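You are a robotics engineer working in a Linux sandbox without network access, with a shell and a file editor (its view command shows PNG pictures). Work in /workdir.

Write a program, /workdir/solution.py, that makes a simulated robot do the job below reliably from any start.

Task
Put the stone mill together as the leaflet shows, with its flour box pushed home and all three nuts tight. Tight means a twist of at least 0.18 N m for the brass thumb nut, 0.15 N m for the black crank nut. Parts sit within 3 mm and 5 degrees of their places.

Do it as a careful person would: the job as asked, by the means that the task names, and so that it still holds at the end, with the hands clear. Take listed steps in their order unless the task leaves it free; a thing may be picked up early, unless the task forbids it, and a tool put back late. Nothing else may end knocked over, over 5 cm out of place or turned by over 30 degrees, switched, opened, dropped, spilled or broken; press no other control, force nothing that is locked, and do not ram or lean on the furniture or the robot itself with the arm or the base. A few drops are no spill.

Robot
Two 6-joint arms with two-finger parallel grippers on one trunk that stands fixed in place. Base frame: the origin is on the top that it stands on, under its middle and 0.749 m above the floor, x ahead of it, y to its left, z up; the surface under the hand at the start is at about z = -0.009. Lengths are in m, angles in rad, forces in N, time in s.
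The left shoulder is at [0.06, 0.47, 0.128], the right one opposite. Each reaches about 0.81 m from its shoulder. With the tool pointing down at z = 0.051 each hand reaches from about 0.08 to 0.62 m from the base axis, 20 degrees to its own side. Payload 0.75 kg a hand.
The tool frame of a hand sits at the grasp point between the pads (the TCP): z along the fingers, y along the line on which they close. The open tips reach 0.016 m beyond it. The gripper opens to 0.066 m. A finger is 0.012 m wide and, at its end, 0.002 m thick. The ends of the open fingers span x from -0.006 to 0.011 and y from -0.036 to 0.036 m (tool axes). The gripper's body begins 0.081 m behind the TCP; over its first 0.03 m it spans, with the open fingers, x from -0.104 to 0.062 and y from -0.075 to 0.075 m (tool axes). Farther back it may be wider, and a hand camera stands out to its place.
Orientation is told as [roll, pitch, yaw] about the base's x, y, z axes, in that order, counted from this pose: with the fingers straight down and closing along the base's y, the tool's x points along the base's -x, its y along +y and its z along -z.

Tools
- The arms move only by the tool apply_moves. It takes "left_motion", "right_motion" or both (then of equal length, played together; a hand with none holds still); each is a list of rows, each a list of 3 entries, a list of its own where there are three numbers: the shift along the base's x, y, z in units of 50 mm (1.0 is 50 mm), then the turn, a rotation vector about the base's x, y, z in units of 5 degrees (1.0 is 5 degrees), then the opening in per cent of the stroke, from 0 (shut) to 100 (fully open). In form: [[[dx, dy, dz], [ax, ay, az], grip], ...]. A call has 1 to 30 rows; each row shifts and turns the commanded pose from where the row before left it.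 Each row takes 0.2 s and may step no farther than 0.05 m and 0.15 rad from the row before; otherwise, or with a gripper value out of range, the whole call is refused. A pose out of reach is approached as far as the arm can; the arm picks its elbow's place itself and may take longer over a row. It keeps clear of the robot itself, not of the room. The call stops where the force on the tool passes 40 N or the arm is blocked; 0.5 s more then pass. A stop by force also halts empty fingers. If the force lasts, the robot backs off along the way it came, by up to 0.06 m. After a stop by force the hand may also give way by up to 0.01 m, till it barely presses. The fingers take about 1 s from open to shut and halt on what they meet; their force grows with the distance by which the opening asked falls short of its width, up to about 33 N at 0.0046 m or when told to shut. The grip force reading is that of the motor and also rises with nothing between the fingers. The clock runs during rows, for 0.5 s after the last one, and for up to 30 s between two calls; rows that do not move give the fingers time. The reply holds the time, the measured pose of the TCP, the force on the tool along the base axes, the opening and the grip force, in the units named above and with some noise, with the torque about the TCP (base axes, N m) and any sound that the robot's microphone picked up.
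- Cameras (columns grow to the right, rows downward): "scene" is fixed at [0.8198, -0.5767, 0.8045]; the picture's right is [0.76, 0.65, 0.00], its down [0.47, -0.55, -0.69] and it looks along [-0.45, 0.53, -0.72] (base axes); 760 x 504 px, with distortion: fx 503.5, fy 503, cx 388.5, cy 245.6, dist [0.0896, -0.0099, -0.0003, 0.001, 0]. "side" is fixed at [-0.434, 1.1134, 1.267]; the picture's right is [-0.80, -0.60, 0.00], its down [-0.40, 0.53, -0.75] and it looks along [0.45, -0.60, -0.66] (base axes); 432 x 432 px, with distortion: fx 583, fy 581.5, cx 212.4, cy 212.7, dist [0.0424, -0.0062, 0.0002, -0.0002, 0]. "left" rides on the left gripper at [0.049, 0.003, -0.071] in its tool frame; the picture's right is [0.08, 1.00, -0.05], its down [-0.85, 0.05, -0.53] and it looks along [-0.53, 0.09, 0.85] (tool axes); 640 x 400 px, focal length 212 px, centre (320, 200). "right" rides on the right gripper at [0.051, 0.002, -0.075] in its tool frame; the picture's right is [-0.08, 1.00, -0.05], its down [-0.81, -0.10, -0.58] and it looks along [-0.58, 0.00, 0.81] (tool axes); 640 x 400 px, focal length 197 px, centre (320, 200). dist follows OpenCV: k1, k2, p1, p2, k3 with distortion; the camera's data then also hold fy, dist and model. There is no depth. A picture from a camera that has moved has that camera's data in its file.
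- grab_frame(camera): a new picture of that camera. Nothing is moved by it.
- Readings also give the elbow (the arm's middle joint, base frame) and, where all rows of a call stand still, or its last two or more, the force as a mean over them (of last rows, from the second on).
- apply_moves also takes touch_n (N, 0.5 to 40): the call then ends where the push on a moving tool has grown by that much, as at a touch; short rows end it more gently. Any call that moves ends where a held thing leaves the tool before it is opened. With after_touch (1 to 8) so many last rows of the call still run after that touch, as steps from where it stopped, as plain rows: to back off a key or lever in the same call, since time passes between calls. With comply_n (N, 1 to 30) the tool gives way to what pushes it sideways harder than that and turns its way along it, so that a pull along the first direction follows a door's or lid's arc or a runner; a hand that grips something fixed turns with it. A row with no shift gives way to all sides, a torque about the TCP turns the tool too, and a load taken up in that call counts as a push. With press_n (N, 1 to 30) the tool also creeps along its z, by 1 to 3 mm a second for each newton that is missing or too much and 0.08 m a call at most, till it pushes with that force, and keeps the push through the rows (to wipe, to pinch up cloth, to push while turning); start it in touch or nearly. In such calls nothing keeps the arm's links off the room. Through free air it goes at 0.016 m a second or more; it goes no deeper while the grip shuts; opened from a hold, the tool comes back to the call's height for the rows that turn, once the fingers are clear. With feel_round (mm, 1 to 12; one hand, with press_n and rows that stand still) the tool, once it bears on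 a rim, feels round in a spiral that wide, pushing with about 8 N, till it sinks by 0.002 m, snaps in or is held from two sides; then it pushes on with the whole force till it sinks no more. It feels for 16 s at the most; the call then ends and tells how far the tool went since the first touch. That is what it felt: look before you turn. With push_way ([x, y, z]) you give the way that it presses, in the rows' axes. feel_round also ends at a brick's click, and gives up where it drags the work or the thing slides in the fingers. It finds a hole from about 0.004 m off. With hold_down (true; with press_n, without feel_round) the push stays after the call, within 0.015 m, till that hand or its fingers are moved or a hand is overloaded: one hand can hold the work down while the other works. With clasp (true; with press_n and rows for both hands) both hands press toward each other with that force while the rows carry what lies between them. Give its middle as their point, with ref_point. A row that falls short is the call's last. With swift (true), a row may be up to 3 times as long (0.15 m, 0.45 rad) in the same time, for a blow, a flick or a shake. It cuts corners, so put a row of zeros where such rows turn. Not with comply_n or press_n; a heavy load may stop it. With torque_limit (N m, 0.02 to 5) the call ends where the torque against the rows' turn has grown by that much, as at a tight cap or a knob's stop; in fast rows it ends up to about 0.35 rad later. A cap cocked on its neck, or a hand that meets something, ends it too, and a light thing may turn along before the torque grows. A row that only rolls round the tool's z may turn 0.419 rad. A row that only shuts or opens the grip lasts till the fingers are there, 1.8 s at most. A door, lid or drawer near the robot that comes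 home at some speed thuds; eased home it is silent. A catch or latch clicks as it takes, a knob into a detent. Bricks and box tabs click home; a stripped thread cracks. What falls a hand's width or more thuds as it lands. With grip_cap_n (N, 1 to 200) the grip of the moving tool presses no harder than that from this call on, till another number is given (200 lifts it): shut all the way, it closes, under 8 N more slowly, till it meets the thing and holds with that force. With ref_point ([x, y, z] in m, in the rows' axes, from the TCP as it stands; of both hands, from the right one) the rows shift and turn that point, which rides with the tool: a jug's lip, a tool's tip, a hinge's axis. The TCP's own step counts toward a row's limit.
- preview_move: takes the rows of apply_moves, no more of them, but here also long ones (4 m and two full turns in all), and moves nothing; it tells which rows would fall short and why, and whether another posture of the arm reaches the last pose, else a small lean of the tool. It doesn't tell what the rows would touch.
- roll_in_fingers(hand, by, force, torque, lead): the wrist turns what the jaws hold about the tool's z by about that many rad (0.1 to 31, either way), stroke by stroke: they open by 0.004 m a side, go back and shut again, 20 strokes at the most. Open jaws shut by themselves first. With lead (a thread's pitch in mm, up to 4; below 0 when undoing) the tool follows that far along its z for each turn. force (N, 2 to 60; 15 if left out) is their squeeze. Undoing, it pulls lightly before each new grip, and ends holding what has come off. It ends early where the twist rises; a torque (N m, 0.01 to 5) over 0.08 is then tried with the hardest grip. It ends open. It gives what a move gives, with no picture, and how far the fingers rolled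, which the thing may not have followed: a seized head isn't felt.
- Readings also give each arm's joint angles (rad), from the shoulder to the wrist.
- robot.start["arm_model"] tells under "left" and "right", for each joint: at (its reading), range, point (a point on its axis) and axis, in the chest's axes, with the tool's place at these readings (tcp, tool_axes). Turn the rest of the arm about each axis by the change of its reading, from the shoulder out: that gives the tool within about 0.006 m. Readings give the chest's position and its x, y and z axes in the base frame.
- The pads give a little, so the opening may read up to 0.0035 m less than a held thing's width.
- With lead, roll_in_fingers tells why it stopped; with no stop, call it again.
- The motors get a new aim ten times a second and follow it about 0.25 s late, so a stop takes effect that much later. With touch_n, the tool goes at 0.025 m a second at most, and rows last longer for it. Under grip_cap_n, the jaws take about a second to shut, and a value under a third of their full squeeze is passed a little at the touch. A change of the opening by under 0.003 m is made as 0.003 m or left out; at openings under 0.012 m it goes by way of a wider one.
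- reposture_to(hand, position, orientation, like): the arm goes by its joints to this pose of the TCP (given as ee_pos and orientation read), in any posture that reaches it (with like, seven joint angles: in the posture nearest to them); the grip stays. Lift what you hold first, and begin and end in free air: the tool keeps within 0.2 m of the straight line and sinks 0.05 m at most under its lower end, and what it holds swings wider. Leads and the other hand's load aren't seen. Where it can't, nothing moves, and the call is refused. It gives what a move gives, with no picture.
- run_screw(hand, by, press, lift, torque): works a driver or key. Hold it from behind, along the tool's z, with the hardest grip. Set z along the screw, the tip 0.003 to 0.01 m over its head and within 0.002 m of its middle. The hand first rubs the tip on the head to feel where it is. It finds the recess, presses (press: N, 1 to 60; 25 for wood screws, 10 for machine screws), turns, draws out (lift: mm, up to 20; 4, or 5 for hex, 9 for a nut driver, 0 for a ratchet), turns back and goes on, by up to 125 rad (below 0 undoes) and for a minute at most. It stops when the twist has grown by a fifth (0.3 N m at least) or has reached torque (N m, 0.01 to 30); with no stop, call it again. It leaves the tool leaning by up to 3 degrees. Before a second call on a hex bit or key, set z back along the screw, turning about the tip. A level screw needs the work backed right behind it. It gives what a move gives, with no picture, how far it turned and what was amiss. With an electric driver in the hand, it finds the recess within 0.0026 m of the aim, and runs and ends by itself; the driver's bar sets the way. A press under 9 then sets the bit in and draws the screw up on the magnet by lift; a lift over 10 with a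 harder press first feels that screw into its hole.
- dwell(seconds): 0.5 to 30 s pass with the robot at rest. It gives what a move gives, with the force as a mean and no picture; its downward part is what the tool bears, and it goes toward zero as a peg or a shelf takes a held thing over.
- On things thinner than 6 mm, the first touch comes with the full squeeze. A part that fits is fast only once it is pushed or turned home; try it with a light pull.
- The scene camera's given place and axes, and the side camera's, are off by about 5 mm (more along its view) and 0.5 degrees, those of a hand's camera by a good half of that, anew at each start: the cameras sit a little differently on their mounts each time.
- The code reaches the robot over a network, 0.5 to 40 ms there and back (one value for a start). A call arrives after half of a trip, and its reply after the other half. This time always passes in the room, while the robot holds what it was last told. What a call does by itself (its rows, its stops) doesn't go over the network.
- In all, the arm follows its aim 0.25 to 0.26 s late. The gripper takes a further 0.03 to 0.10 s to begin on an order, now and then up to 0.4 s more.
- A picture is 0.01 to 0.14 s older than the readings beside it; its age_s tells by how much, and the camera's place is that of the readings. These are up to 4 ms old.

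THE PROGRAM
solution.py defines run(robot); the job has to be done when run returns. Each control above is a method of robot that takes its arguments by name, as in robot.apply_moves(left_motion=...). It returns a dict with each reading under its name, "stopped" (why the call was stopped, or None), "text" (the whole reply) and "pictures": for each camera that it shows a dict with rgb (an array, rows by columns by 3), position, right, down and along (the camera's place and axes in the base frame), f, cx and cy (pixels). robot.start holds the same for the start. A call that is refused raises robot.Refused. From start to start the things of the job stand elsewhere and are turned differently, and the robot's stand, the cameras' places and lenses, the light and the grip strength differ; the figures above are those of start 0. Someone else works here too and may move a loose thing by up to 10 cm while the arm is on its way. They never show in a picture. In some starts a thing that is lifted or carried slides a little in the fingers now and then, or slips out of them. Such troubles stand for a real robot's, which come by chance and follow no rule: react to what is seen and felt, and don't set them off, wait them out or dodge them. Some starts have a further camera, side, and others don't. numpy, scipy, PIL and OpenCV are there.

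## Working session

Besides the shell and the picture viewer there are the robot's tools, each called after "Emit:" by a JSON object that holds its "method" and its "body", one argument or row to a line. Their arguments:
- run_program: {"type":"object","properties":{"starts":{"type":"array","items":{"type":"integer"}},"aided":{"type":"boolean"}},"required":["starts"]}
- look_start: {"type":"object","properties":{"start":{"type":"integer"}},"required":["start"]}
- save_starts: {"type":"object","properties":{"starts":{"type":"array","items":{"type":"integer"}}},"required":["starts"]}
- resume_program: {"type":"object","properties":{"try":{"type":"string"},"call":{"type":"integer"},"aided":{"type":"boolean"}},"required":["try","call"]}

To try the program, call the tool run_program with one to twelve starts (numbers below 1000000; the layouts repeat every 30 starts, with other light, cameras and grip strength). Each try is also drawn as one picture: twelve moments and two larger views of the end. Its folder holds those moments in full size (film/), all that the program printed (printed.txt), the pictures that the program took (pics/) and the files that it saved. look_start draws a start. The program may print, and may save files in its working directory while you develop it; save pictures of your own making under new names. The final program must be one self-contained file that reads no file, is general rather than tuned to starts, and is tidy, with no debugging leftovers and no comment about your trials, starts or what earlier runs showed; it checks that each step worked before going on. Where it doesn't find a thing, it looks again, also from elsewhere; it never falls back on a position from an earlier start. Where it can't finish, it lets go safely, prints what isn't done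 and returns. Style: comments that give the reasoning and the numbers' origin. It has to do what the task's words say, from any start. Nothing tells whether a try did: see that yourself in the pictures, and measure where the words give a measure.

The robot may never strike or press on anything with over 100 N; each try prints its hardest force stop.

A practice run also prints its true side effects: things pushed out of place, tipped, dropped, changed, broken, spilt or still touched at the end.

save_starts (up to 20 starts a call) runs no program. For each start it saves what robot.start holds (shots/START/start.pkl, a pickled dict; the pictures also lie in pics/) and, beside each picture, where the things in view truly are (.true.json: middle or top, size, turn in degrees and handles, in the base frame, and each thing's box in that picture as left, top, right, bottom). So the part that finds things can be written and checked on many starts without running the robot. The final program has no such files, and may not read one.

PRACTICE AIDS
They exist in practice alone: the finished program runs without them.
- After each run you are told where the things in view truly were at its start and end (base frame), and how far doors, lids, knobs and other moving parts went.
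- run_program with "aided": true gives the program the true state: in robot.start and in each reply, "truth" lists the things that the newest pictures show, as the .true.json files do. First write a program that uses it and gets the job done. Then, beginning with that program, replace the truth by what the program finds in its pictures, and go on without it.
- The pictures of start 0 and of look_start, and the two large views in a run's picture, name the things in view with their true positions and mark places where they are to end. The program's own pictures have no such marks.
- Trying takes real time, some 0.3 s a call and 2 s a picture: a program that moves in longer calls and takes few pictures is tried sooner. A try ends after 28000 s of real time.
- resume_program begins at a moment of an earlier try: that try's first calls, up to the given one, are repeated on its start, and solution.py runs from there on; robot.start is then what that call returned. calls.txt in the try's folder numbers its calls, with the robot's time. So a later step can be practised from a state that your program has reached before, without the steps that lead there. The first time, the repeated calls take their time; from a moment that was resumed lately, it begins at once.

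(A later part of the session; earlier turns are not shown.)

```bash
cd /workdir && cat src/c_vision.py src/e_bench.py
```

```text
# ======================================================================================
# Pictures, and fitting a solid's edges to them
# ======================================================================================

def ramp(values, low, high):
    return np.clip((values - low) / (high - low), 0, 1)


def blur(image, spread):
    return cv2.GaussianBlur(np.float32(image), (0, 0), spread)


class View:
    """A picture with its camera; blockers are solids known to stand in the way."""

    def __init__(self, picture, pose=None, blockers=()):
        self.picture = picture
        axes = np.c_[picture["right"], picture["down"], picture["along"]]
        told = make_pose(Rotation.from_matrix(axes).as_matrix(), picture["position"])
        self.pose = told if pose is None else pose
        self.focal = np.array([picture["f"], picture.get("fy", picture["f"])])
        self.centre = np.array([picture["cx"], picture["cy"]]) - 0.5  # to array indices
        self.lens = picture.get("dist", (0, 0))[:2]
        self.size = np.array(picture["rgb"].shape[1::-1])
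        self.blockers = list(blockers)

    @property
    def eye(self):
        return self.pose[:3, 3]

    @property
    @functools.lru_cache(6)  # a few at a time: they are large
    def smooth(self):
        return blur(self.picture["rgb"], 0.6)

    def project(self, points):
        local = (points - self.eye) @ self.pose[:3, :3]
        flat = local[..., :2] / np.maximum(local[..., 2:], 1e-4)
        r2 = np.sum(flat ** 2, -1, keepdims=True).clip(0, 2)
        return flat * (1 + self.lens[0] * r2 + self.lens[1] * r2 ** 2) * self.focal + self.centre

    def rays(self, pixels):
        flat = bent = (pixels - self.centre) / self.focal
        for _ in range(4):
            r2 = np.sum(flat ** 2, -1, keepdims=True)
            flat = bent / (1 + self.lens[0] * r2 + self.lens[1] * r2 ** 2)
        return unit(np.concatenate([flat, np.ones_like(flat[..., :1])], -1)) @ self.pose[:3, :3].T

    def sample(self, pixels, image=None):
        pixels = np.asarray(pixels, np.float32)
        image = self.smooth if image is None else image
        grid = pixels.reshape(len(pixels), -1, 2)
        values = cv2.remap(image, grid, None, cv2.INTER_LINEAR, borderMode=cv2.BORDER_REPLICATE)
        return values.reshape(pixels.shape[:-1] + image.shape[2:])

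    def shows(self, points, others=()):
        pixels = self.project(points)
        shown = np.all((pixels > 3) & (pixels < self.size - 4), 1)
        for body in self.blockers + list(others):
            aside = norm(np.cross(unit(points - self.eye), body.middle - self.eye))
            near = shown & (aside < body.radius)
            if near.any():
                shown[near] = ~body.hides(self.eye, points[near])
        return shown

    def edges(self, body, others=(), gap=2.0):
        """Points and directions (base frame) of the body's visible edges, some pixels apart."""
        shape = body.shape
        sight = body.to_shape(self.eye) - shape.points
        rim = np.sum(shape.face_a * sight, 1) * np.sum(shape.face_b * sight, 1) < 0
        points = body.to_world(shape.points[shape.crease | rim])
        along = shape.tangents[shape.crease | rim] @ body.pose[:3, :3].T * body.scale * MM
        length = norm(self.project(points + along) - self.project(points)).clip(0, gap)
        keep = np.diff(np.floor(np.cumsum(length) / gap), prepend=0) > 0
        keep[keep] = self.shows(points[keep], [body, *others])
        return points[keep], unit(along[keep])

    def gradients(self):
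        """The strength and the direction of the edge at each pixel, both from 0 to 255."""
        gx, gy = (cv2.Sobel(self.smooth, cv2.CV_32F, i, 1 - i, scale=1 / 8) for i in (1, 0))
        xx, xy, yy, light = (cv2.transform(colours, np.ones((1, 3)))
                             for colours in (gx * gx, gx * gy, gy * gy, self.smooth))
        return (np.uint8(255 * edge_strength(np.sqrt(xx + yy), light / 3)),
                np.uint8(cv2.phase(xx - yy, 2 * xy) * 255 / (2 * np.pi)))

    @property
    @functools.lru_cache(8)
    def edge_maps(self):
        """How clear an edge of each of 12 directions lies within 2 px of each pixel."""
        strength, direction = self.gradients
        shares = np.cos(2 * np.pi * (np.arange(0.5, 256) / 255 - np.arange(12)[:, None] / 12))
        maps = (cv2.multiply(strength, cv2.LUT(direction, share), scale=1 / 255)
                for share in np.uint8(255 * shares.clip(0) ** 4))
        return np.array([cv2.blur(cv2.dilate(edges, None), (3, 3)) for edges in maps])

    def edge_cells(self, points, along):
        """The nearest pixel and the direction's number for points on edges."""
        pixels = self.project(points)
        du, dv = np.moveaxis(self.project(points + 1e-4 * along) - pixels, -1, 0)
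        return np.round(pixels).astype(int), np.round(np.arctan2(du, -dv) * 12 / np.pi).astype(int) % 12

    def move_scores(self, points, along, moves):
        """The mean edge map under the points, for each of many small moves of them."""
        pixels, bins = self.edge_cells(apply(moves, points), along @ inverse(moves)[:, :3, :3])
        u, v = np.moveaxis(pixels.clip(0, self.size - 1), -1, 0)
        return self.edge_maps[bins, v, u].sum(-1) / (255 * max(len(points), 1))

    def shift_scores(self, points, along, reach):
        """The mean edge map under the points, for every shift of the picture up to reach."""
        pixels, bins = self.edge_cells(points, along)
        scores = np.zeros((2 * reach + 1,) * 2, np.float32)
        for (u, v), k in zip(pixels - reach, bins):
            patch = self.edge_maps[k][max(v, 0):v + 2 * reach + 1, max(u, 0):u + 2 * reach + 1]
            scores[max(-v, 0):, max(-u, 0):][:patch.shape[0], :patch.shape[1]] += patch
        return scores / (255 * max(len(points), 1))

    def contrast(self, points, along, reach):
        """The change of colour across edges, every half pixel out to reach on both sides."""
        pixels = self.project(points)
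        lengthwise = unit(self.project(points + 1e-4 * along) - pixels)
        across = lengthwise[:, ::-1] * [1, -1]
        offsets = np.arange(-2 * reach - 2, 2 * reach + 3) / 2
        line = pixels[:, None] + offsets[:, None] * across[:, None]
        colour = sum(self.sample(line + k * lengthwise[:, None]) for k in (-1, 0, 1)) / 3
        change = norm(colour[:, 2:] - colour[:, :-2])
        return offsets[1:-1], across, change, colour[:, 1:-1].mean(2)


def edge_strength(change, brightness):
    """0 to 1; a step of about 5 % of the local brightness a pixel counts half."""
    return change ** 2 / (change ** 2 + (3 + 0.06 * brightness) ** 2)


def match_edges(view, points, along, spread):
    """For each edge point: pixels to the likeliest edge in the picture, its weight, and how
    that distance changes as the point moves."""
    offsets, across, change, brightness = view.contrast(points, along, int(2.5 * spread) + 4)
    before, here, after = change[:, 6:-8], change[:, 7:-7], change[:, 8:-6]
    # Sharpened pictures ring beside a strong edge; such side peaks aren't edges.
    strongest = ndimage.maximum_filter1d(change, 9, axis=1)[:, 7:-7]
    peak = (here >= before) & (here > after) & (here > 0.45 * strongest)
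    place = offsets[7:-7] + 0.25 * (before - after) / np.minimum(before + after - 2 * here, -1e-6)
    # A true edge has a calm side; a stone's speckles have none.
    unrest = ndimage.uniform_filter1d(change, 7, axis=1)
    clear = (here - 1.2 * np.minimum(unrest[:, :-14], unrest[:, 14:])).clip(0)
    weight = peak * edge_strength(clear, brightness[:, 7:-7]) * np.exp(-0.5 * (place / spread) ** 2)
    best = np.arange(len(points)), weight.argmax(1)
    pixels = view.project(points)
    slope = np.stack([np.sum((view.project(points + 1e-5 * axis) - pixels) * across, 1) / 1e-5
                      for axis in np.eye(3)], 1)
    return np.where(weight[best] > 0, place[best], 0), weight[best], slope


class Fit:
    """A fitted pose, the share of the edges that the pictures bear out, and the pictures'
    information (inverse covariance) on a step of that pose."""

    def __init__(self, pose, support=0.0, count=0, information=np.zeros((6, 6))):
        self.pose, self.support, self.count, self.information = pose, support, count, information


def fit_pose(views, bodies, leeway, others=(), spreads=(3, 2, 1.3, 0.8), prior=None, pivot=None):
    """Move bodies (as one) till their edges lie on the pictures'. leeway is the standard
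    deviation of three shifts, and of three turns about the pivot, from the first one's prior."""
    start = pose = bodies[0].pose
    prior = start if prior is None else prior
    freedoms = np.eye(6)
    if pivot is not None:
        freedoms[:3, 3:] = np.cross(prior[:3, 3] - pivot, np.eye(3)).T
    stiffness = freedoms.T @ np.diag(1 / np.maximum(leeway, 1e-6) ** 2) @ freedoms
    for k, spread in enumerate(spreads):
        if k in (0, len(spreads) - 2):  # what is visible changes little on the way
            moved = [body.at(pose @ inverse(start) @ body.pose) for body in bodies]
            seen = []
            for view in views:
                found = [view.edges(body, [*others, *(b for b in moved if b is not body)])
                         for body in moved]
                points, along = (np.vstack(part) for part in zip(*found))
                if len(points):
                    seen.append((view, apply(inverse(pose), points), along @ pose[:3, :3]))
            if sum(len(points) for _, points, _ in seen) < 6:
                return Fit(start)
        for _ in range(3):
            rows = []
            for view, points, along in seen:
                arm = points @ pose[:3, :3].T
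                miss, weight, slope = match_edges(view, arm + pose[:3, 3],
                                                  along @ pose[:3, :3].T, spread)
                rows.append(np.c_[miss, weight, slope, np.cross(arm, slope)])
            rows = np.vstack(rows)
            # Neighbouring points err together, so each counts as being good to 1.5 px only.
            weighted = rows[:, 2:] * rows[:, 1:2] / max(spread, 1.5) ** 2
            information = weighted.T @ rows[:, 2:]
            pull = weighted.T @ rows[:, 0] + stiffness @ step_between(pose, prior)
            pose = nudged(pose, np.linalg.solve(information + stiffness, pull))
    return Fit(pose, rows[:, 1].mean(), len(rows), information)


def search(views, body, poses, reach, slop=0.0, others=()):
    """Slide the body from each pose over the table by up to reach. Gives (score, pose) for the
    best place of each, best first. Each picture may be off by slop, in m at the body."""
    steps = np.linspace(-reach, reach, 2 * int(reach / 0.001) + 1)
    moves = np.transpose(combinations(steps, steps, [0]))
    results = []
    for pose in poses:
        total, weights = np.zeros(len(moves)), 2.0  # a few points alone must not win
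        for view in views:
            points, along = view.edges(body.at(pose), others, gap=3.5)
            if len(points) > 5:
                middle = points.mean(0)
                pixels = np.round(view.project(middle + moves) - view.project(middle)).astype(int)
                play = int(slop * view.focal[0] / norm(middle - view.eye))
                span = min(np.abs(pixels).max() + play, 90)
                scores = ndimage.maximum_filter(view.shift_scores(points, along, span), 2 * play + 1)
                column, row = (pixels + span).clip(0, 2 * span).T
                total += np.sqrt(len(points)) * scores[row, column]
                weights += np.sqrt(len(points))
        results.append((total.max() / weights, shift(*moves[total.argmax()]) @ pose))
    return sorted(results, key=lambda result: -result[0])


def sight_search(view, body, reach):
    """The body's pose that suits a picture whose camera may be turned by some degrees."""
    def swung(pose, step):
        return nudged(shift(*view.eye), step) @ shift(*-view.eye) @ pose

    best, sight = (0.0, body.pose), body.middle - view.eye
    for roll, zoom in itertools.product(np.arange(-6, 7, 2) * DEG, (-0.06, -0.02, 0.02, 0.06)):
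        pose = swung(body.pose, np.r_[zoom * sight, roll * unit(sight)])
        for span in (reach, 8):
            points, along = view.edges(body.at(pose), gap=5)
            if len(points) < 20:
                break
            _, score, _, peak = cv2.minMaxLoc(view.shift_scores(points, along, span))
            seen = view.rays(view.project(points.mean(0)) + peak - span)
            pose = swung(pose, np.r_[0, 0, 0, np.cross(unit(points.mean(0) - view.eye), seen)])
        else:
            best = max(best, (score, pose), key=lambda result: result[0])
    return best[1]


# ======================================================================================
# What stands on the table, and ways for the arms between it
# ======================================================================================

TRAVEL_ROOM = 0.03  # on the way the tool sags by up to 0.02 m and cuts corners
TALLEST = 0.155    # of the loose things: the spindle in its block
PARKED = np.array([0, -0.55, 1.7, 0, 1.7, 0])


@functools.cache
def sparse_points(shape):
    """Points on the shape's edges, about 6 mm apart."""
    return shape.points[np.unique(np.round(shape.points / 6), axis=0, return_index=True)[1]]


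def gap_to(bodies, part):
    points = part.to_world(sparse_points(part.shape))
    return min(body.distance(points).min() for body in bodies)


class Bench:
    def __init__(self, robot):
        self.robot = robot
        self.arms = [Arm(robot, "left"), Arm(robot, "right")]
        self.table = 0.0   # the table's height and the parts' scale, till they are measured
        self.scale = 1.0
        self.mill = []     # the base, then the parts fitted so far
        self.seated = {}   # those parts by their seats
        self.todo = list(SEATS)
        self.loose = []    # what else is on the table
        self.mirages = []  # places where a part was expected and wasn't found
        self.shunned = []  # arms with joint angles that have given trouble in this step
        self.unseen = 0.0  # how tall the things may be that haven't been found yet
        self.fixtures = [Body("mast", MAST, np.eye(4))]
        self.fixtures += [Body(arm.side, ARM_FOOT, shift(*arm.shoulder[:2])) for arm in self.arms]
        self.chance = np.random.default_rng(0)

    def other(self, arm):
        return self.arms[arm is self.arms[0]]

    def nearest(self, point):
        return min(self.arms, key=lambda arm: norm(arm.shoulder - point))

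    def things(self):
        return self.fixtures + self.mill + self.loose

    def others(self, part):
        return [body for body in self.things() if body is not part]

    def named(self, name):
        return next(body for body in self.mill + self.loose if body.name == name)

    def count_in(self, part, seat):
        self.loose.remove(part)
        self.mill.append(part)
        self.seated[seat] = part

    def count_out(self, seat):
        """Put a seat back on the list; gives the part that was in it."""
        self.todo = [other for other in SEATS if other is seat or other in self.todo]
        self.mill.remove(self.seated[seat])
        return self.seated.pop(seat)

    def room(self, arm, joints, opening=None, held=None, ignore=(), floor=0.0, other=None):
        """For each row of joint angles, the gap (up to 0.05 m) between everything else and the
        arm with the held part. The table counts as lower by floor; other stands for the other
        arm's bodies where it will be elsewhere by then."""
        joints = np.atleast_2d(joints)
        centres, radii = arm.balls(joints, opening)
        gripper = len(radii) - 18
        # The robot keeps its gripper some centimetres off its own upper arm.
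        own = norm(centres[:, :gripper:3, None] - centres[:, None, gripper:gripper + 9:2])
        own = (own - radii[:gripper:3, None]).min((1, 2)) - 0.075
        if held is not None:
            points = apply(arm.forward(joints), held.to_world(sparse_points(held.shape)))
            centres = np.concatenate([centres, points], 1)
            radii = np.r_[radii, np.zeros(points.shape[1])]
        gaps = np.minimum(centres[..., 2] - radii - self.table - self.unseen + floor, 0.05)
        gaps[:, gripper:gripper + 9] = 0.05  # the upper arm never points down
        for body in [*self.things(), *(self.other(arm).bodies() if other is None else other)]:
            if body not in ignore:
                near = norm(centres - body.middle) - radii < body.radius + gaps.min(1)[:, None]
                if body.name == arm.side:
                    near[:, gripper:gripper + 9] = False
                if near.any():
                    reach = np.broadcast_to(radii, near.shape)[near]
                    gaps[near] = np.minimum(gaps[near], body.distance(centres[near]) - reach)
        return np.minimum(gaps.min(1), own)

    def way_out(self, arm, joints):
        """Joint angles, 0.01 m apart, on the roomiest straight way out into free air."""
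        pose, ways = arm.forward(joints), []
        inward = unit((arm.shoulder - pose[:3, 3]) * [1, 1, 0])
        for way in unit(np.array([UP, -pose[:3, 2], UP + inward, 0.2 * UP + inward])):
            path = arm.solve(shift(*np.outer(way, np.arange(0, 0.2, 0.01))) @ pose)
            room = np.where(slack(path) > -0.1, self.room(arm, path, held=arm.held), 0)
            last = np.argmax(room.clip(None, TRAVEL_ROOM))
            if room[0] >= TRAVEL_ROOM:
                return path[:1]
            crowding = np.exp(-room[:last + 1] / 0.004).sum() + 100 * (TRAVEL_ROOM - room[last]).clip(0)
            ways.append((crowding, path[:last + 1]))
        return min(ways, key=lambda way: way[0])[1]

    def stations_near(self, arm, end, count):
        """Joint angles to pass: over an end, toward the shoulder, folded up, and some at random."""
        pose = arm.forward(end)
        inward = unit((arm.shoulder - pose[:3, 3]) * [1, 1, 0])
        rise, back = combinations([0.03, 0.07, 0.13, 0.2, 0.28, 0.36], [0, 0.08, 0.2])
        steps = [*(rise[:, None] * UP + back[:, None] * inward), -0.06 * pose[:3, 2],
                 *self.chance.normal([0, 0, 0.1], 0.08, (count, 3))]
        folded = np.r_[end[0], PARKED[1:5], end[5]]
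        folding = np.linspace(end, folded, count) + self.chance.normal(0, 0.15, (count, 6))
        stations = np.vstack([arm.solve(shift(*np.transpose(steps)) @ pose), folded, folding,
                              end - np.outer([0.1, 0.25, 0.5], np.eye(6)[1])])
        return stations[(slack(stations) > 0) & (self.room(arm, stations, held=arm.held) > 0.012)]

    def route(self, arm, ends, wanted, count):
        """Joint angles to pass on the shortest way with the wanted room; None if none is found."""
        def length(a, b):
            return np.abs((a - b) * [0.5, 0.5, 0.4, 0.25, 0.25, 0.12]).sum(-1)

        @functools.cache
        def clear(i, j):
            way = np.linspace(stations[i], stations[j], 2 + int(length(*stations[[i, j]]) / 0.025))
            # Where an end is cramped, the way has to gain room as it leaves that end.
            needed = np.min(end_room - 0.002 + 100 * wanted ** 2 * length(way[:, None], ends), 1)
            return np.all(self.room(arm, way, held=arm.held) > np.minimum(needed, wanted))

        end_room = self.room(arm, ends, held=arm.held)
        stations = np.vstack([ends, *(self.stations_near(arm, end, count) for end in ends)])
        legs = length(stations[:, None], stations) + 0.15  # each stop takes time
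        for _ in range(25 * count):
            before, way = dijkstra(legs, indices=1, return_predecessors=True)[1], [0]
            while before[way[-1]] >= 0:
                way.append(before[way[-1]])
            blocked = [(i, j) for i, j in zip(way, way[1:]) if not clear(i, j)]
            if not blocked:
                return stations[way] if len(way) > 1 else None
            for i, j in blocked:
                legs[i, j] = legs[j, i] = np.inf

    def travel(self, arm, goal, opening=None):
        """Go to joint angles, gathering speed gently after each station and losing it before.
        The fingers go to a new opening only in free air."""
        leaving = self.way_out(arm, arm.joints)
        if opening is not None and abs(min(opening, STROKE) - arm.opening) > 0.002:
            arm.follow(leaving[1:])
            arm.set_opening(opening)
            leaving = self.way_out(arm, arm.joints)
        arriving = self.way_out(arm, goal)[::-1]
        for wanted, count, speed in ((TRAVEL_ROOM, 10, 1.0), (0.016, 30, 0.4)):
            stations = self.route(arm, np.array([leaving[-1], arriving[0]]), wanted, count)
            if stations is not None:
                break
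        else:
            self.shunned.append((arm, goal))
            raise Trouble(f"there is no clear way for the {arm.side} arm")
        path = [*leaving[1:]]
        for start, end in zip(stations, stations[1:]):
            poses = arm.forward(np.linspace(start, end, 9))
            steps = np.array([step_between(a, b) for a, b in zip(poses, poses[1:])])
            count = 8 / speed * max(norm(steps[:, :3]).max() / 0.04, norm(steps[:, 3:]).max() / 0.13,
                            np.abs(end - start).max() / 1.6)
            if count > 0.02:
                pace = np.r_[0.25, 0.6, np.ones(max(int(count - 0.7), 0)), 0.6, 0.25]
                path += [start + (end - start) * share for share in np.cumsum(pace) / pace.sum()]
        arrived = arm.follow(path)
        arm.restate_aim()
        if not arrived or len(arriving) > 1 and not arm.follow(arriving):
            self.shunned.append((arm, goal))
            raise Trouble(f"the {arm.side} arm was stopped on its way")

    def park(self, arm):
        """Fold the arm up over its own side of the table."""
        if np.abs(arm.joints - PARKED).max() > 0.25:
            self.travel(arm, PARKED, None if arm.held else STROKE)

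    def lookouts(self, arm, point, distances, dips, rolls=(0,), slant=20):
        """Joint angles from which the hand's camera sees a point, with the distance, the
        sight's dip and bearing, and the roll about it. The sight passes the fingertips at a
        slant of 27 degrees to the fingers; at a smaller one they don't hide the point."""
        distance, dip, bearing, roll = combinations(distances, np.radians(dips),
                                                    np.arange(24) * 15 * DEG, np.radians(rolls))
        poses = (shift(*point) @ turn(2, bearing) @ turn(1, np.pi / 2 + dip) @ turn(2, roll)
                 @ shift(z=-distance) @ turn(1, slant * DEG) @ shift(*-arm.mount[:3, 3]))
        joints = arm.solve(poses)
        usable = slack(joints) > 0.08
        return [values[usable] for values in (joints, distance, dip, bearing, roll)]

    def go_to_best(self, arm, joints, costs, room=0.025):
        """Take the open hand to the cheapest joint angles with room and a way; give their index."""
        order, tries = np.argsort(costs), 0
        for first in range(0, len(order), 40):
            batch = order[first:first + 40]
            for index in batch[self.room(arm, joints[batch], STROKE) > room]:
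                try:
                    self.travel(arm, joints[index], STROKE)
                    return index
                except Trouble:
                    tries += 1
                    if tries == 4:
                        raise
        raise Trouble(f"the {arm.side} arm has no room there")

    def look(self, arm):
        """A picture from the hand's camera, placed by the calibrated arm."""
        picture = self.robot.grab_frame(camera=arm.side)["pictures"][arm.side]
        return View(picture, arm.pose @ arm.mount, arm.bodies()[:1] + self.other(arm).bodies())
```

```bash
cd /workdir && cat src/d_arm.py src/f_mill.py
```

```text
# ======================================================================================
# One arm: kinematics, the gripper's shape, and moving in spite of soft joints
# ======================================================================================

# Links and ranges as robot.start["arm_model"] gives them. Joints are counted here without the
# dummy third one, and on both arms in the sense of the right one.
UPPER_ARM, FOREARM, HAND = np.array([0.05955, 0.0, 0.3]), 0.3, 0.1997
# The elbow is stretched at 0.2, and the robot doesn't take its wrist through straight (0).
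JOINT_LOW = np.array([-3.054, -1.815, 0.2, -3.054, 0.0, -3.054])
JOINT_HIGH = np.array([3.054, 1.222, 3.107, 3.054, 2.199, 3.054])
# Room for the readings' offsets (up to 0.09 rad) and for the command's lead over the joint.
# Near those two straight postures a millimetre at the tool takes much of a joint's way.
JOINT_LOW += [0.1, 0.1, 0.38, 0.2, 0.3, 0.2]
JOINT_HIGH -= [0.1, 0.08, 0.2, 0.2, 0.12, 0.2]
LEARNING = np.array([0.2, 0.7, 0.3, 0.12, 0.15, 0.12])  # less where the lead is mostly chance
STIFFNESS = np.array([165, 165, 165, 70, 70, 14])  # N m a radian, from a blocked tool's readings
STROKE = 0.066
PAD = np.array([2.7, 0.0, 11.0]) * MM  # the middle of the fingers' last 10 mm, in the tool frame

# The gripper in mm (tool frame), measured in pictures that one hand took of the other. Each
# entry: z0, z1, (x0, x1, y0, y1) at z0 and at z1. A finger's y counts from its pad.
FINGER = [(-35, 16, (-19.9, 17.8, 0, 24.4), (-2.2, 7.6, 0, 1.5)),
          (-45, -35, (-30, 32, 0, 29), (-19.9, 17.8, 0, 24.4)),
          (-62, -45, (-30, 32, 0, 29), None), (-81, -62, (-22, 22, 0, 29), None)]
PALM = [(-105, -81, (-22, 22, -75, 75), None), (-230, -105, (-40, 28, -32, 32), None),
        (-115, -84, (-66, -22, -21, 21), (-52, -22, -21, 21)),
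        (-145, -100, (-112, -60, -22, 22), None), (-97, -70, (37, 63, -13, 13), None)]
CAMERA = Shape([Prism(oblong(*PALM[-1][2]), *PALM[-1][:2])], spacing=400)
LINK = Shape([rod(45, -30, 330, sides=8)], spacing=400)


class Trouble(Exception):
    """A step didn't go as planned."""


class Stuck(Exception):
    """The job can't go on."""


class Moved(Trouble):
    """A part isn't where it was last known to be."""

    def __init__(self, part, how="isn't where it was"):
        super().__init__(f"the {part.name} {how}")
        self.part = part


def gripper_blocks(opening):
    def placed(span, sign):
        return (*span[:2], *sorted(sign * (opening / 2 + y) for y in span[2:]))

    return ([(z0, z1, placed(low, sign), placed(high or low, sign))
             for z0, z1, low, high in FINGER for sign in (-1, 1)]
            + [(z0, z1, low, high or low) for z0, z1, low, high in PALM])


@functools.cache
def gripper_shape(opening):
    """The gripper as something that hides things, with 1 mm to spare; opening in mm."""
    spare = np.array([-1, 1, -1, 1])
    return Shape([Prism(oblong(*(low + spare)), z0, z1 + 1, top=oblong(*(high + spare)))
                  for z0, z1, low, high in gripper_blocks(opening)[:-1]], spacing=200)


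@functools.cache
def gripper_balls(opening):
    """Balls (x, y, z, radius in m) that fill the gripper; opening in mm."""
    def spread(low, high, radius):
        inset = min(0.8 * radius, (high - low) / 2)
        count = 1 + int(np.ceil((high - low - 2.1 * radius) / (1.5 * radius)))
        return np.linspace(low + inset, high - inset, count) if count > 1 else [(low + high) / 2]

    balls = []
    for z0, z1, low, high in gripper_blocks(opening):
        z = z1
        while z > z0 + 3:
            x0, x1, y0, y1 = np.add(low, np.subtract(high, low) * (z - z0) / (z1 - z0))
            radius = np.clip(min(y1 - y0, z1 - z0) / 1.8, 1.2, 10 if z1 > -95 else 20)
            balls += itertools.product(spread(x0, x1, radius), spread(y0, y1, radius),
                                       [max(z - 0.8 * radius, z0 + 0.8 * radius)], [radius])
            z -= max(1.5 * radius, 3)
    return np.array(balls) * MM


def fingertip_shape(opening):
    """The fingers' outline near the tips, where their inner faces fall back by 4.7 mm in 51."""
    shape = Shape([Prism(oblong(-19.9, 17.75, *sorted(sign * (opening / 2 + np.r_[4.74, 24.4]))),
                         -35, 16,
                         top=oblong(-2.23, 7.61, *sorted(sign * (opening / 2 + np.r_[0, 1.53]))))
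                   for sign in (-1, 1)], spacing=0.5)
    shape.crease[:] = False
    shape.face_a[shape.points[:, 2] < -20] = 0  # farther back the fingers are curved
    return shape


def chain(joints):
    """The frames of shoulder, elbow and tool, from the shoulder's place."""
    q = np.moveaxis(joints, -1, 0)
    shoulder = turn(2, q[0]) @ turn(1, q[1])
    elbow = shoulder @ shift(*UPPER_ARM) @ turn(1, q[2])
    wrist = elbow @ shift(z=FOREARM) @ turn(2, q[3]) @ turn(1, q[4]) @ turn(2, q[5])
    return np.array([shoulder, elbow, wrist @ shift(z=HAND)])


def unchain(poses):
    """Joint angles for tool poses from the shoulder; out of reach, the elbow is stretched."""
    wrist = apply(poses, [0, 0, -HAND])
    upper, kink = norm(UPPER_ARM), np.arctan2(UPPER_ARM[0], UPPER_ARM[2])
    bend = np.arccos(np.clip((norm(wrist) ** 2 - upper ** 2 - FOREARM ** 2)
                             / (2 * upper * FOREARM), -1, 1))
    swing = np.arctan2(wrist[..., 1], wrist[..., 0])
    reach = (np.arctan2(norm(wrist[..., :2]), wrist[..., 2])
             - np.arctan2(FOREARM * np.sin(bend), upper + FOREARM * np.cos(bend)))
    rest = inverse(turn(2, swing) @ turn(1, reach + bend)) @ poses
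    return np.stack([swing, reach - kink, bend + kink, np.arctan2(rest[..., 1, 2], rest[..., 0, 2]),
                     lean(rest), np.arctan2(rest[..., 2, 1], -rest[..., 2, 0])], -1)


def slack(joints):
    """How far the joint that is nearest to its limit may still go."""
    return np.minimum(joints - JOINT_LOW, JOINT_HIGH - joints).min(-1)


def loads(joints):
    """The weight's moment on shoulder and elbow, as a share of that of the level arm."""
    elbow = np.sin(joints[..., 1] + joints[..., 2])
    return 0.6 * np.sin(joints[..., 1] + 0.2) + 0.4 * elbow, elbow


class Arm:
    """Poses and joint angles here are the true ones, as far as calibration knows them; what
    the robot reads is called told."""

    def __init__(self, robot, side):
        self.robot, self.side = robot, side
        self.mirror = 1 if side == "right" else -1
        self.shoulder = np.add(robot.start["chest position"],
                               robot.start["arm_model"][side]["point"][1])
        # The six joints' offsets, shoulder and elbow flex, the shoulder's shift and its tilt.
        self.errors = np.zeros(13)
        self.local = np.eye(4)     # what the latest look at the mill showed to be left over
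        self.grip = 100.0
        self.held = None           # a Body whose pose is given in the tool frame
        self.read(robot.start)
        self.mount = inverse(self.told_pose) @ View(robot.start["pictures"][side]).pose
        self.aim = self.told_pose  # the commanded pose, from which rows count
        self.stop = None           # why the last move was cut short
        self.learnt = np.zeros((2, 6))  # see leads()

    def read(self, reply):
        side, mirror = self.side, self.mirror
        axes = Rotation.from_euler("xyz", reply[side + "_orientation"]).as_matrix() * [-1, 1, -1]
        self.told_pose = make_pose(axes, reply[side + "_ee_pos"])
        self.told = np.delete(reply[side + "_joint angles"], 2) * [mirror, 1, 1, mirror, 1, mirror]
        self.opening = reply[side + "_grip_width"]
        self.reply = reply

    def root(self, errors):
        return nudged(shift(*self.shoulder), np.r_[errors[8:], 0])

    def frames(self, joints):
        return self.local @ self.root(self.errors) @ chain(joints)

    def forward(self, joints):
        return self.frames(joints)[2]

    def solve(self, poses):
        return unchain(inverse(self.local @ self.root(self.errors)) @ poses)

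    def solve_told(self, pose):
        return unchain(shift(*-self.shoulder) @ pose)

    def corrected(self, told, told_pose, errors):
        """The true pose for readings; the pose is told more finely than the angles."""
        joints = told + errors[:6]
        joints[1:3] += errors[6:8] * loads(told)
        return (self.root(errors) @ chain(joints)[2]
                @ inverse(shift(*self.shoulder) @ chain(told)[2]) @ told_pose)

    @property
    def pose(self):
        return self.local @ self.corrected(self.told, self.told_pose, self.errors)

    @property
    def joints(self):
        return self.solve(self.pose)

    def balls(self, joints, opening=None):
        """Centres (a set for each row of joints) and radii of balls that fill the arm."""
        gripper = gripper_balls(round((self.opening if opening is None else opening) / MM))
        shoulder, elbow, tool = self.frames(joints)
        shares = np.linspace(0.2, 1, 9)[:, None]
        centres = [apply(tool, gripper[:, :3]), apply(shoulder, shares * UPPER_ARM),
                   apply(elbow, (shares - 0.1) * FOREARM * UP)]
        return np.concatenate(centres, -2), np.r_[gripper[:, 3], [0.045] * 18]

    def bodies(self, pose=None, opening=None):
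        """The gripper, its camera and the two long links, as things in the way."""
        pose = self.pose if pose is None else pose
        shoulder, elbow, _ = self.frames(self.solve(pose))
        return [Body("gripper", gripper_shape(round((opening or self.opening) / MM)), pose),
                Body("camera", CAMERA, pose), Body("forearm", LINK, elbow),
                Body("upper arm", LINK, shoulder @ turn(1, 0.2))]

    def find_mount(self, picture):
        """Correct the camera's place on the hand from where it sees the open fingertips."""
        view = View(picture, self.mount)
        tips = Body("fingertips", fingertip_shape(self.opening / MM), np.eye(4))
        scores = cv2.blur(view.shift_scores(*view.edges(tips), 25), (5, 5))
        middle = np.array([0, 0, 0.005])
        ray = view.rays(view.project(middle) + cv2.minMaxLoc(scores)[3] - 25)
        guess = shift(*(view.eye + ray * norm(middle - view.eye) - middle))
        fit = fit_pose([view], [tips.at(guess)], [0.003] * 3 + [0.005] * 3,
                       spreads=(8, 6, 4, 3, 2, 1), prior=np.eye(4))
        return fit.support, inverse(fit.pose) @ self.mount

    def leads(self, joints):
        """How far the command is ahead of each joint as it slides backward, and forward: a
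        rough rule from moving the joints to and fro, plus what this arm's moves have shown."""
        shoulder, elbow = loads(joints)
        sag = np.array([0, -0.026 * shoulder, -0.006 * elbow, 0, 0, 0])
        friction = np.array([0.003, 0.004 + 0.02 * abs(shoulder), 0.01, 0.003, 0.005, 0.003])
        return np.sort([sag - friction, sag + friction] + self.learnt, axis=0)

    @property
    def lead(self):
        return self.solve_told(self.aim) - self.solve_told(self.told_pose)

    def follow(self, path, opening=None, touching=False, rest=0, torques=0.0, **options):
        """Go through rows of joint angles; False if the call was cut short. A joint stays put
        till its command is ahead by what friction takes, so that lead is added as it sets off.
        The motors count in steps of 0.0015 rad; less than that isn't worth setting off for."""
        if opening is not None:
            self.grip = float(np.clip(100 * opening / STROKE, 0, 100))
        if self.stop and len(path):
            self.restate_aim()
        before = self.joints
        offsets = self.solve_told(self.told_pose) - before
        lead, sliding, aims = np.clip(self.lead, *self.leads(before)), np.zeros(6), []
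        for joints in path:
            share = np.clip(np.abs(joints - before) / 0.002, 0, 1)
            lead += share * (np.choose(joints > before, self.leads(joints)) - lead)
            sliding += share * (np.sign(joints - before) - sliding)
            aims.append(shift(*self.shoulder) @ chain(joints + offsets + lead + torques / STIFFNESS)[2])
            before = joints
        arrived = self.command(aims, rest, **options)
        if arrived and not touching:
            misses = self.lead - self.leads(self.joints)
            self.learnt += LEARNING * np.clip([-sliding, sliding], 0, 1) * misses.clip(-0.02, 0.02)
            self.learnt = self.learnt.clip(-LEARNING / 20, LEARNING / 20)
        return arrived

    def command(self, aims, rest=0, **options):
        """Pass the commanded pose through aims, then stand still for some rows."""
        steps = []
        for aim in aims:
            step = step_between(self.aim, aim)
            count = 1 + int(max(norm(step[:3]) / 0.049, norm(step[3:]) / 0.148))
            steps += [step / count] * count
            self.aim = aim
        rows = [[list(step[:3] / 0.05), list(step[3:] / (5 * DEG)), self.grip]
                for step in steps + [np.zeros(6)] * rest]
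        for first in range(0, len(rows), 30):
            self.read(self.robot.apply_moves(**{self.side + "_motion": rows[first:first + 30]},
                                             **options))
            stop = self.reply["stopped"] or ("out of reach" in self.reply["text"]) * "out of reach"
            self.stop = stop or self.stop
            if self.held and stop:  # empty fingers take a second to shut
                self.read(self.robot.dwell(seconds=1))
            if self.held and self.opening < 0.0012:  # the thinnest wall reads 0.0025 m
                part, self.held = self.held.at(self.pose @ self.held.pose), None
                raise Moved(part, "slipped out of the fingers")
            if stop:
                return False
        return True

    def restate_aim(self):
        """Rows add up with some drift, and a stop takes the command back to about where the
        tool rests. A posture is absolute."""
        if self.stop:
            resting = self.solve_told(self.told_pose) + self.leads(self.joints).mean(0)
            self.aim, self.stop = shift(*self.shoulder) @ chain(resting)[2], None
        angles = Rotation.from_matrix(self.aim[:3, :3] * [-1, 1, -1]).as_euler("xyz")
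        with contextlib.suppress(self.robot.Refused):
            self.read(self.robot.reposture_to(
                hand=self.side, position=list(self.aim[:3, 3]), orientation=list(angles),
                like=self.reply[self.side + "_joint angles"]))

    def line(self, goal, speed=0.08, start=None):
        """Poses along the straight way to a pose, one for each row of 0.2 s."""
        start = self.pose if start is None else start
        step = step_between(start, goal)
        count = 1 + int(max(norm(step[:3]), 0.12 * norm(step[3:])) / (0.2 * speed))
        return [nudged(start, step * (k + 1) / count) for k in range(count)]

    def trace(self, poses, **options):
        path = self.solve(np.array(poses))
        if slack(path).min() < min(slack(self.joints), 0) - 0.15:
            raise Trouble(f"the {self.side} arm doesn't reach there")
        return self.follow(path, **options)

    def move(self, goal, speed=0.08, **options):
        return self.trace(self.line(goal, speed), **options)

    def rates(self, point):
        """How a point (tool frame) shifts and turns with each joint: 6 x 6."""
        here, *moved = self.forward(self.joints + 1e-4 * np.eye(7, 6, -1)) @ shift(*point)
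        return np.transpose([step_between(here, pose) / 1e-4 for pose in moved])

    def push(self, goal, point, force):
        """Move against a force that is expected at a point. The arm is softer across its reach
        than along it, so merely aiming farther would push askew and tip the wrist."""
        return self.move(goal, 0.005, touching=True, torques=force @ self.rates(point)[:3])

    def wriggle(self, goal, point, radius, twist, rows=24):
        """Move to a pose while a point (tool frame) circles and twists about the vertical.
        Shoulder and elbow take no part in that: friction would make them jump as they turn back."""
        start = self.pose
        shares = np.arange(1, rows + 1) / rows
        path = self.solve(np.array([nudged(start, s * step_between(start, goal)) for s in shares]))
        rates = self.rates(point) * [1, 0, 0, 1, 1, 1]
        weights = np.diag([1, 1, 0.1, 0.02, 0.02, 0.1])
        phase = np.arange(rows) * 2 * np.pi / 6
        swell = np.sin(np.pi * shares).clip(0) ** 0.3
        steps = np.outer(radius * np.cos(phase), np.eye(6)[0]) + np.outer(radius * np.sin(phase), np.eye(6)[1])
        steps[:, 5] = twist * np.sin(0.62 * phase)
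        path += swell[:, None] * steps @ (np.linalg.pinv(weights @ rates) @ weights).T
        return self.follow(path, touching=True)

    def set_opening(self, opening, **options):
        self.follow([], opening, touching=True, rest=2, **options)

    def settle(self, goal, tolerance=0.0007, speed=0.05):
        """Move, and correct what friction has left over; the height matters less. A tool that
        stays put over 4 mm short is blocked, and pressing on won't help."""
        for _ in range(5):
            before = self.pose
            self.move(goal, speed)
            miss, gone = step_between(self.pose, goal), step_between(before, self.pose)
            if (norm(miss * [1, 1, 0.4, 0.04, 0.04, 0.04]) < tolerance
                    or norm(miss[:3]) > 0.004 and norm(gone[:3]) < 0.001):
                break


# ======================================================================================
# Finding the mill's base, and calibrating both arms on it
# ======================================================================================

def table_grid(cell, height):
    """Points that cover everything within reach of the arms."""
    x, y = np.meshgrid(np.arange(-0.4, 0.85, cell), np.arange(-0.9, 0.9, cell), indexing="ij")
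    return np.stack([x, y, np.full_like(x, height)], -1)


def peaks(scores, apart, least):
    """Indices of local maxima, highest first."""
    found = np.argwhere((scores == ndimage.maximum_filter(scores, apart)) & (scores > least))
    return sorted(map(tuple, found), key=lambda index: -scores[index])


class Sighting:
    """A picture of the base with the arm's readings, and where the base seems to be in it."""

    def __init__(self, arm, view):
        self.arm, self.told, self.told_pose, self.view = arm, arm.told, arm.told_pose, view

    def measure(self, base, reach=0):
        tool = self.arm.corrected(self.told, self.told_pose, self.arm.errors)
        self.view.blockers[0].pose, self.view.pose = tool, tool @ self.arm.mount
        guess = sight_search(self.view, base, reach) if reach else base.pose
        fit = fit_pose([self.view], [base.at(guess)], [0.02] * 3 + [0.1] * 3,
                       spreads=(5, 3, 2, 1.3, 0.8))
        self.base, self.scale = fit.pose, base.scale
        self.good = fit.support > 0.46 and fit.count > 150
        # No set of offsets explains the arm to better than 0.3 mm and 2 mrad.
        spread = (np.linalg.inv(fit.information + np.eye(6))
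                  + np.diag([0.0003] * 3 + [0.002] * 3) ** 2)
        self.weights = self.good * np.linalg.cholesky(np.linalg.inv(spread)).T


class MillFinder(Bench):
    def fixed_views(self):
        blockers = [body for arm in self.arms for body in arm.bodies()] + self.fixtures
        return [View(self.robot.grab_frame(camera=name)["pictures"][name], blockers=blockers)
                for name in ("scene", "side") if name in self.robot.start["pictures"]]

    def find_base(self, views):
        """Try the base's edges on each large patch that is warmer in colour than the table."""
        grid = table_grid(0.005, 0.055)
        fits = []
        for view in views:
            colour = view.sample(view.project(grid))
            shown = view.shows(grid.reshape(-1, 3)).reshape(grid.shape[:2])
            warmth = (colour[..., 0] - colour[..., 2]) / (colour.sum(2) + 30)
            ahead = shown & (norm(grid[..., :2] - [0.3, 0]) < 0.35)
            if not ahead.any():
                continue
            warm = np.float32(shown & (warmth > np.median(warmth[ahead]) + 0.03))
            patches = cv2.GaussianBlur(warm, (0, 0), 7) - cv2.GaussianBlur(warm, (0, 0), 25)
            for index in peaks(patches, 15, 0.12)[:6]:
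                base = Body("base", BASE, shift(*grid[index][:2], self.table))
                poses = base.pose @ turn(2, np.arange(0, 360, 8) * DEG)
                for _, pose in search([view], base, poses, 0.05, 0.005)[:3]:
                    fits += [(fit_pose([view], [Body("base", BASE, pose, scale)],
                                       [0.02, 0.02, 0.001, 0, 0, 0.2]), scale)
                             for scale in (0.94, 0.99, 1.04)]
        fits = [(fit, scale) for fit, scale in fits if fit.count > 120 and fit.support > 0.38]
        fits.sort(key=lambda found: -found[0].support)
        return [Body("base", BASE, fit.pose, scale) for k, (fit, scale) in enumerate(fits)
                if all(norm(fit.pose[:3, 3] - other.pose[:3, 3]) > 0.05 for other, _ in fits[:k])]

    def calibrate(self, base):
        """Look at the base in many postures. That gives the joints' offsets, the cameras'
        seats, and the base's pose and size. Gives the pictures; None if it isn't the base."""
        self.mill, self.scale = [base], base.scale
        sightings, seats = [], {arm: arm.mount for arm in self.arms}
        for arm in sorted(self.arms, key=lambda arm: norm(arm.shoulder - base.middle)):
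            joints, distance = self.lookouts(arm, base.middle, (0.21, 0.26, 0.32),
                                             range(30, 90, 10), range(-180, 180, 30), 22)[:2]
            novelty, mounts = np.minimum(1, 2 - np.abs(joints[:, 5])), []
            for count in range(10):
                self.go_to_best(arm, joints, 5 * distance - novelty)
                novelty = np.minimum(novelty if count else 9,
                                     norm((joints - arm.joints) * [1, 1, 1, 1, 1, 0.4]))
                sightings.append(Sighting(arm, self.look(arm)))
                sightings[-1].measure(base, 50 if count < 3 else 20)
                mounts.append(arm.find_mount(sightings[-1].view.picture))
                seats[arm] = max(mounts, key=lambda found: found[0])[1]
                self.adjust(sightings, seats)
                if sum(not sighting.good for sighting in sightings[-count - 1:]) > 4:
                    self.park(arm)
                    return None
            self.park(arm)
        views = [sighting.view for sighting in sightings]
        for last in (False, True):
            for sighting in sightings:
                sighting.measure(base)
            self.adjust(sightings, seats)
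            placed = [view for view in views if self.anchor(view) is not None]
            if not last:
                self.find_front(placed)
        return placed

    def adjust(self, sightings, seats):
        """Least squares over all sightings so far; seats are the cameras' by the fingertips."""
        base = self.mill[0]
        start, scale = base.pose, base.scale
        # Expected sizes: of the base's error so far; then of Arm.errors and the seat's error.
        of_arm = [0.05] * 6 + [0.005] * 2 + [0.008, 0.003, 0.0015, 0.007, 0.007]
        sizes = np.r_[[0.015] * 3, 0.05, 0.04, (of_arm + [0.001] * 3 + [0.007] * 3) * 2]

        def unpack(shares):
            values = shares * sizes
            arms = {arm: (part[:13], nudged(seats[arm], part[13:]))
                    for arm, part in zip(self.arms, np.split(values[5:], 2))}
            return nudged(start, np.r_[values[:3], 0, 0, values[3]]), scale + values[4], arms

        def misses(shares):
            pose, size, arms = unpack(shares)
            rows = [shares]
            for sighting in sightings:
                errors, mount = arms[sighting.arm]
                tool = sighting.arm.corrected(sighting.told, sighting.told_pose, errors)
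                seen = inverse(tool @ mount) @ pose
                seen[:3, 3] *= sighting.scale / size
                miss = sighting.weights @ step_between(sighting.view.pose @ seen, sighting.base)
                rows.append(miss / (1 + miss @ miss / 20) ** 0.35)  # a false fit counts little
            return np.concatenate(rows)

        result = least_squares(misses, np.zeros(len(sizes)), ftol=1e-4, max_nfev=40)
        base.pose, base.scale, arms = unpack(result.x)
        self.scale, self.table = base.scale, base.pose[2, 3]
        for arm in self.arms:
            arm.errors, arm.mount = arms[arm]

    def anchor(self, view, others=()):
        """Correct a picture's camera by the mill in it; gives that correction, or None."""
        firm = [body for body in self.mill if body.name not in TURNING]
        fit = fit_pose([view], firm, [0.003] * 3 + [0.008] * 3, spreads=(4, 2.5, 1.5, 0.8),
                       others=[*others, *(body for body in self.things() if body not in firm)])
        if fit.support < 0.3 or fit.count < 60:
            return None
        correction = self.mill[0].pose @ inverse(fit.pose)
        view.pose = correction @ view.pose
        return correction

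    def find_front(self, views):
        """But for the opening for the flour box, the base looks much the same from both sides."""
        base, evidence = self.mill[0], 0.0
        for view, side in itertools.product(views, (-1, 1)):
            points = base.to_world(np.transpose(combinations([side * FRONT], [-41, 41],
                                                             range(12, 46, 3))))
            points = points[view.shows(points, [base])]
            if len(points):
                weight = match_edges(view, points, np.tile(UP, (len(points), 1)), 1.0)[1]
                evidence += side * np.sum(weight - 0.25)
        if evidence < 0:
            base.pose = base.pose @ shift(2 * BASE.middle[0] * self.scale * MM) @ turn(2, np.pi)
```

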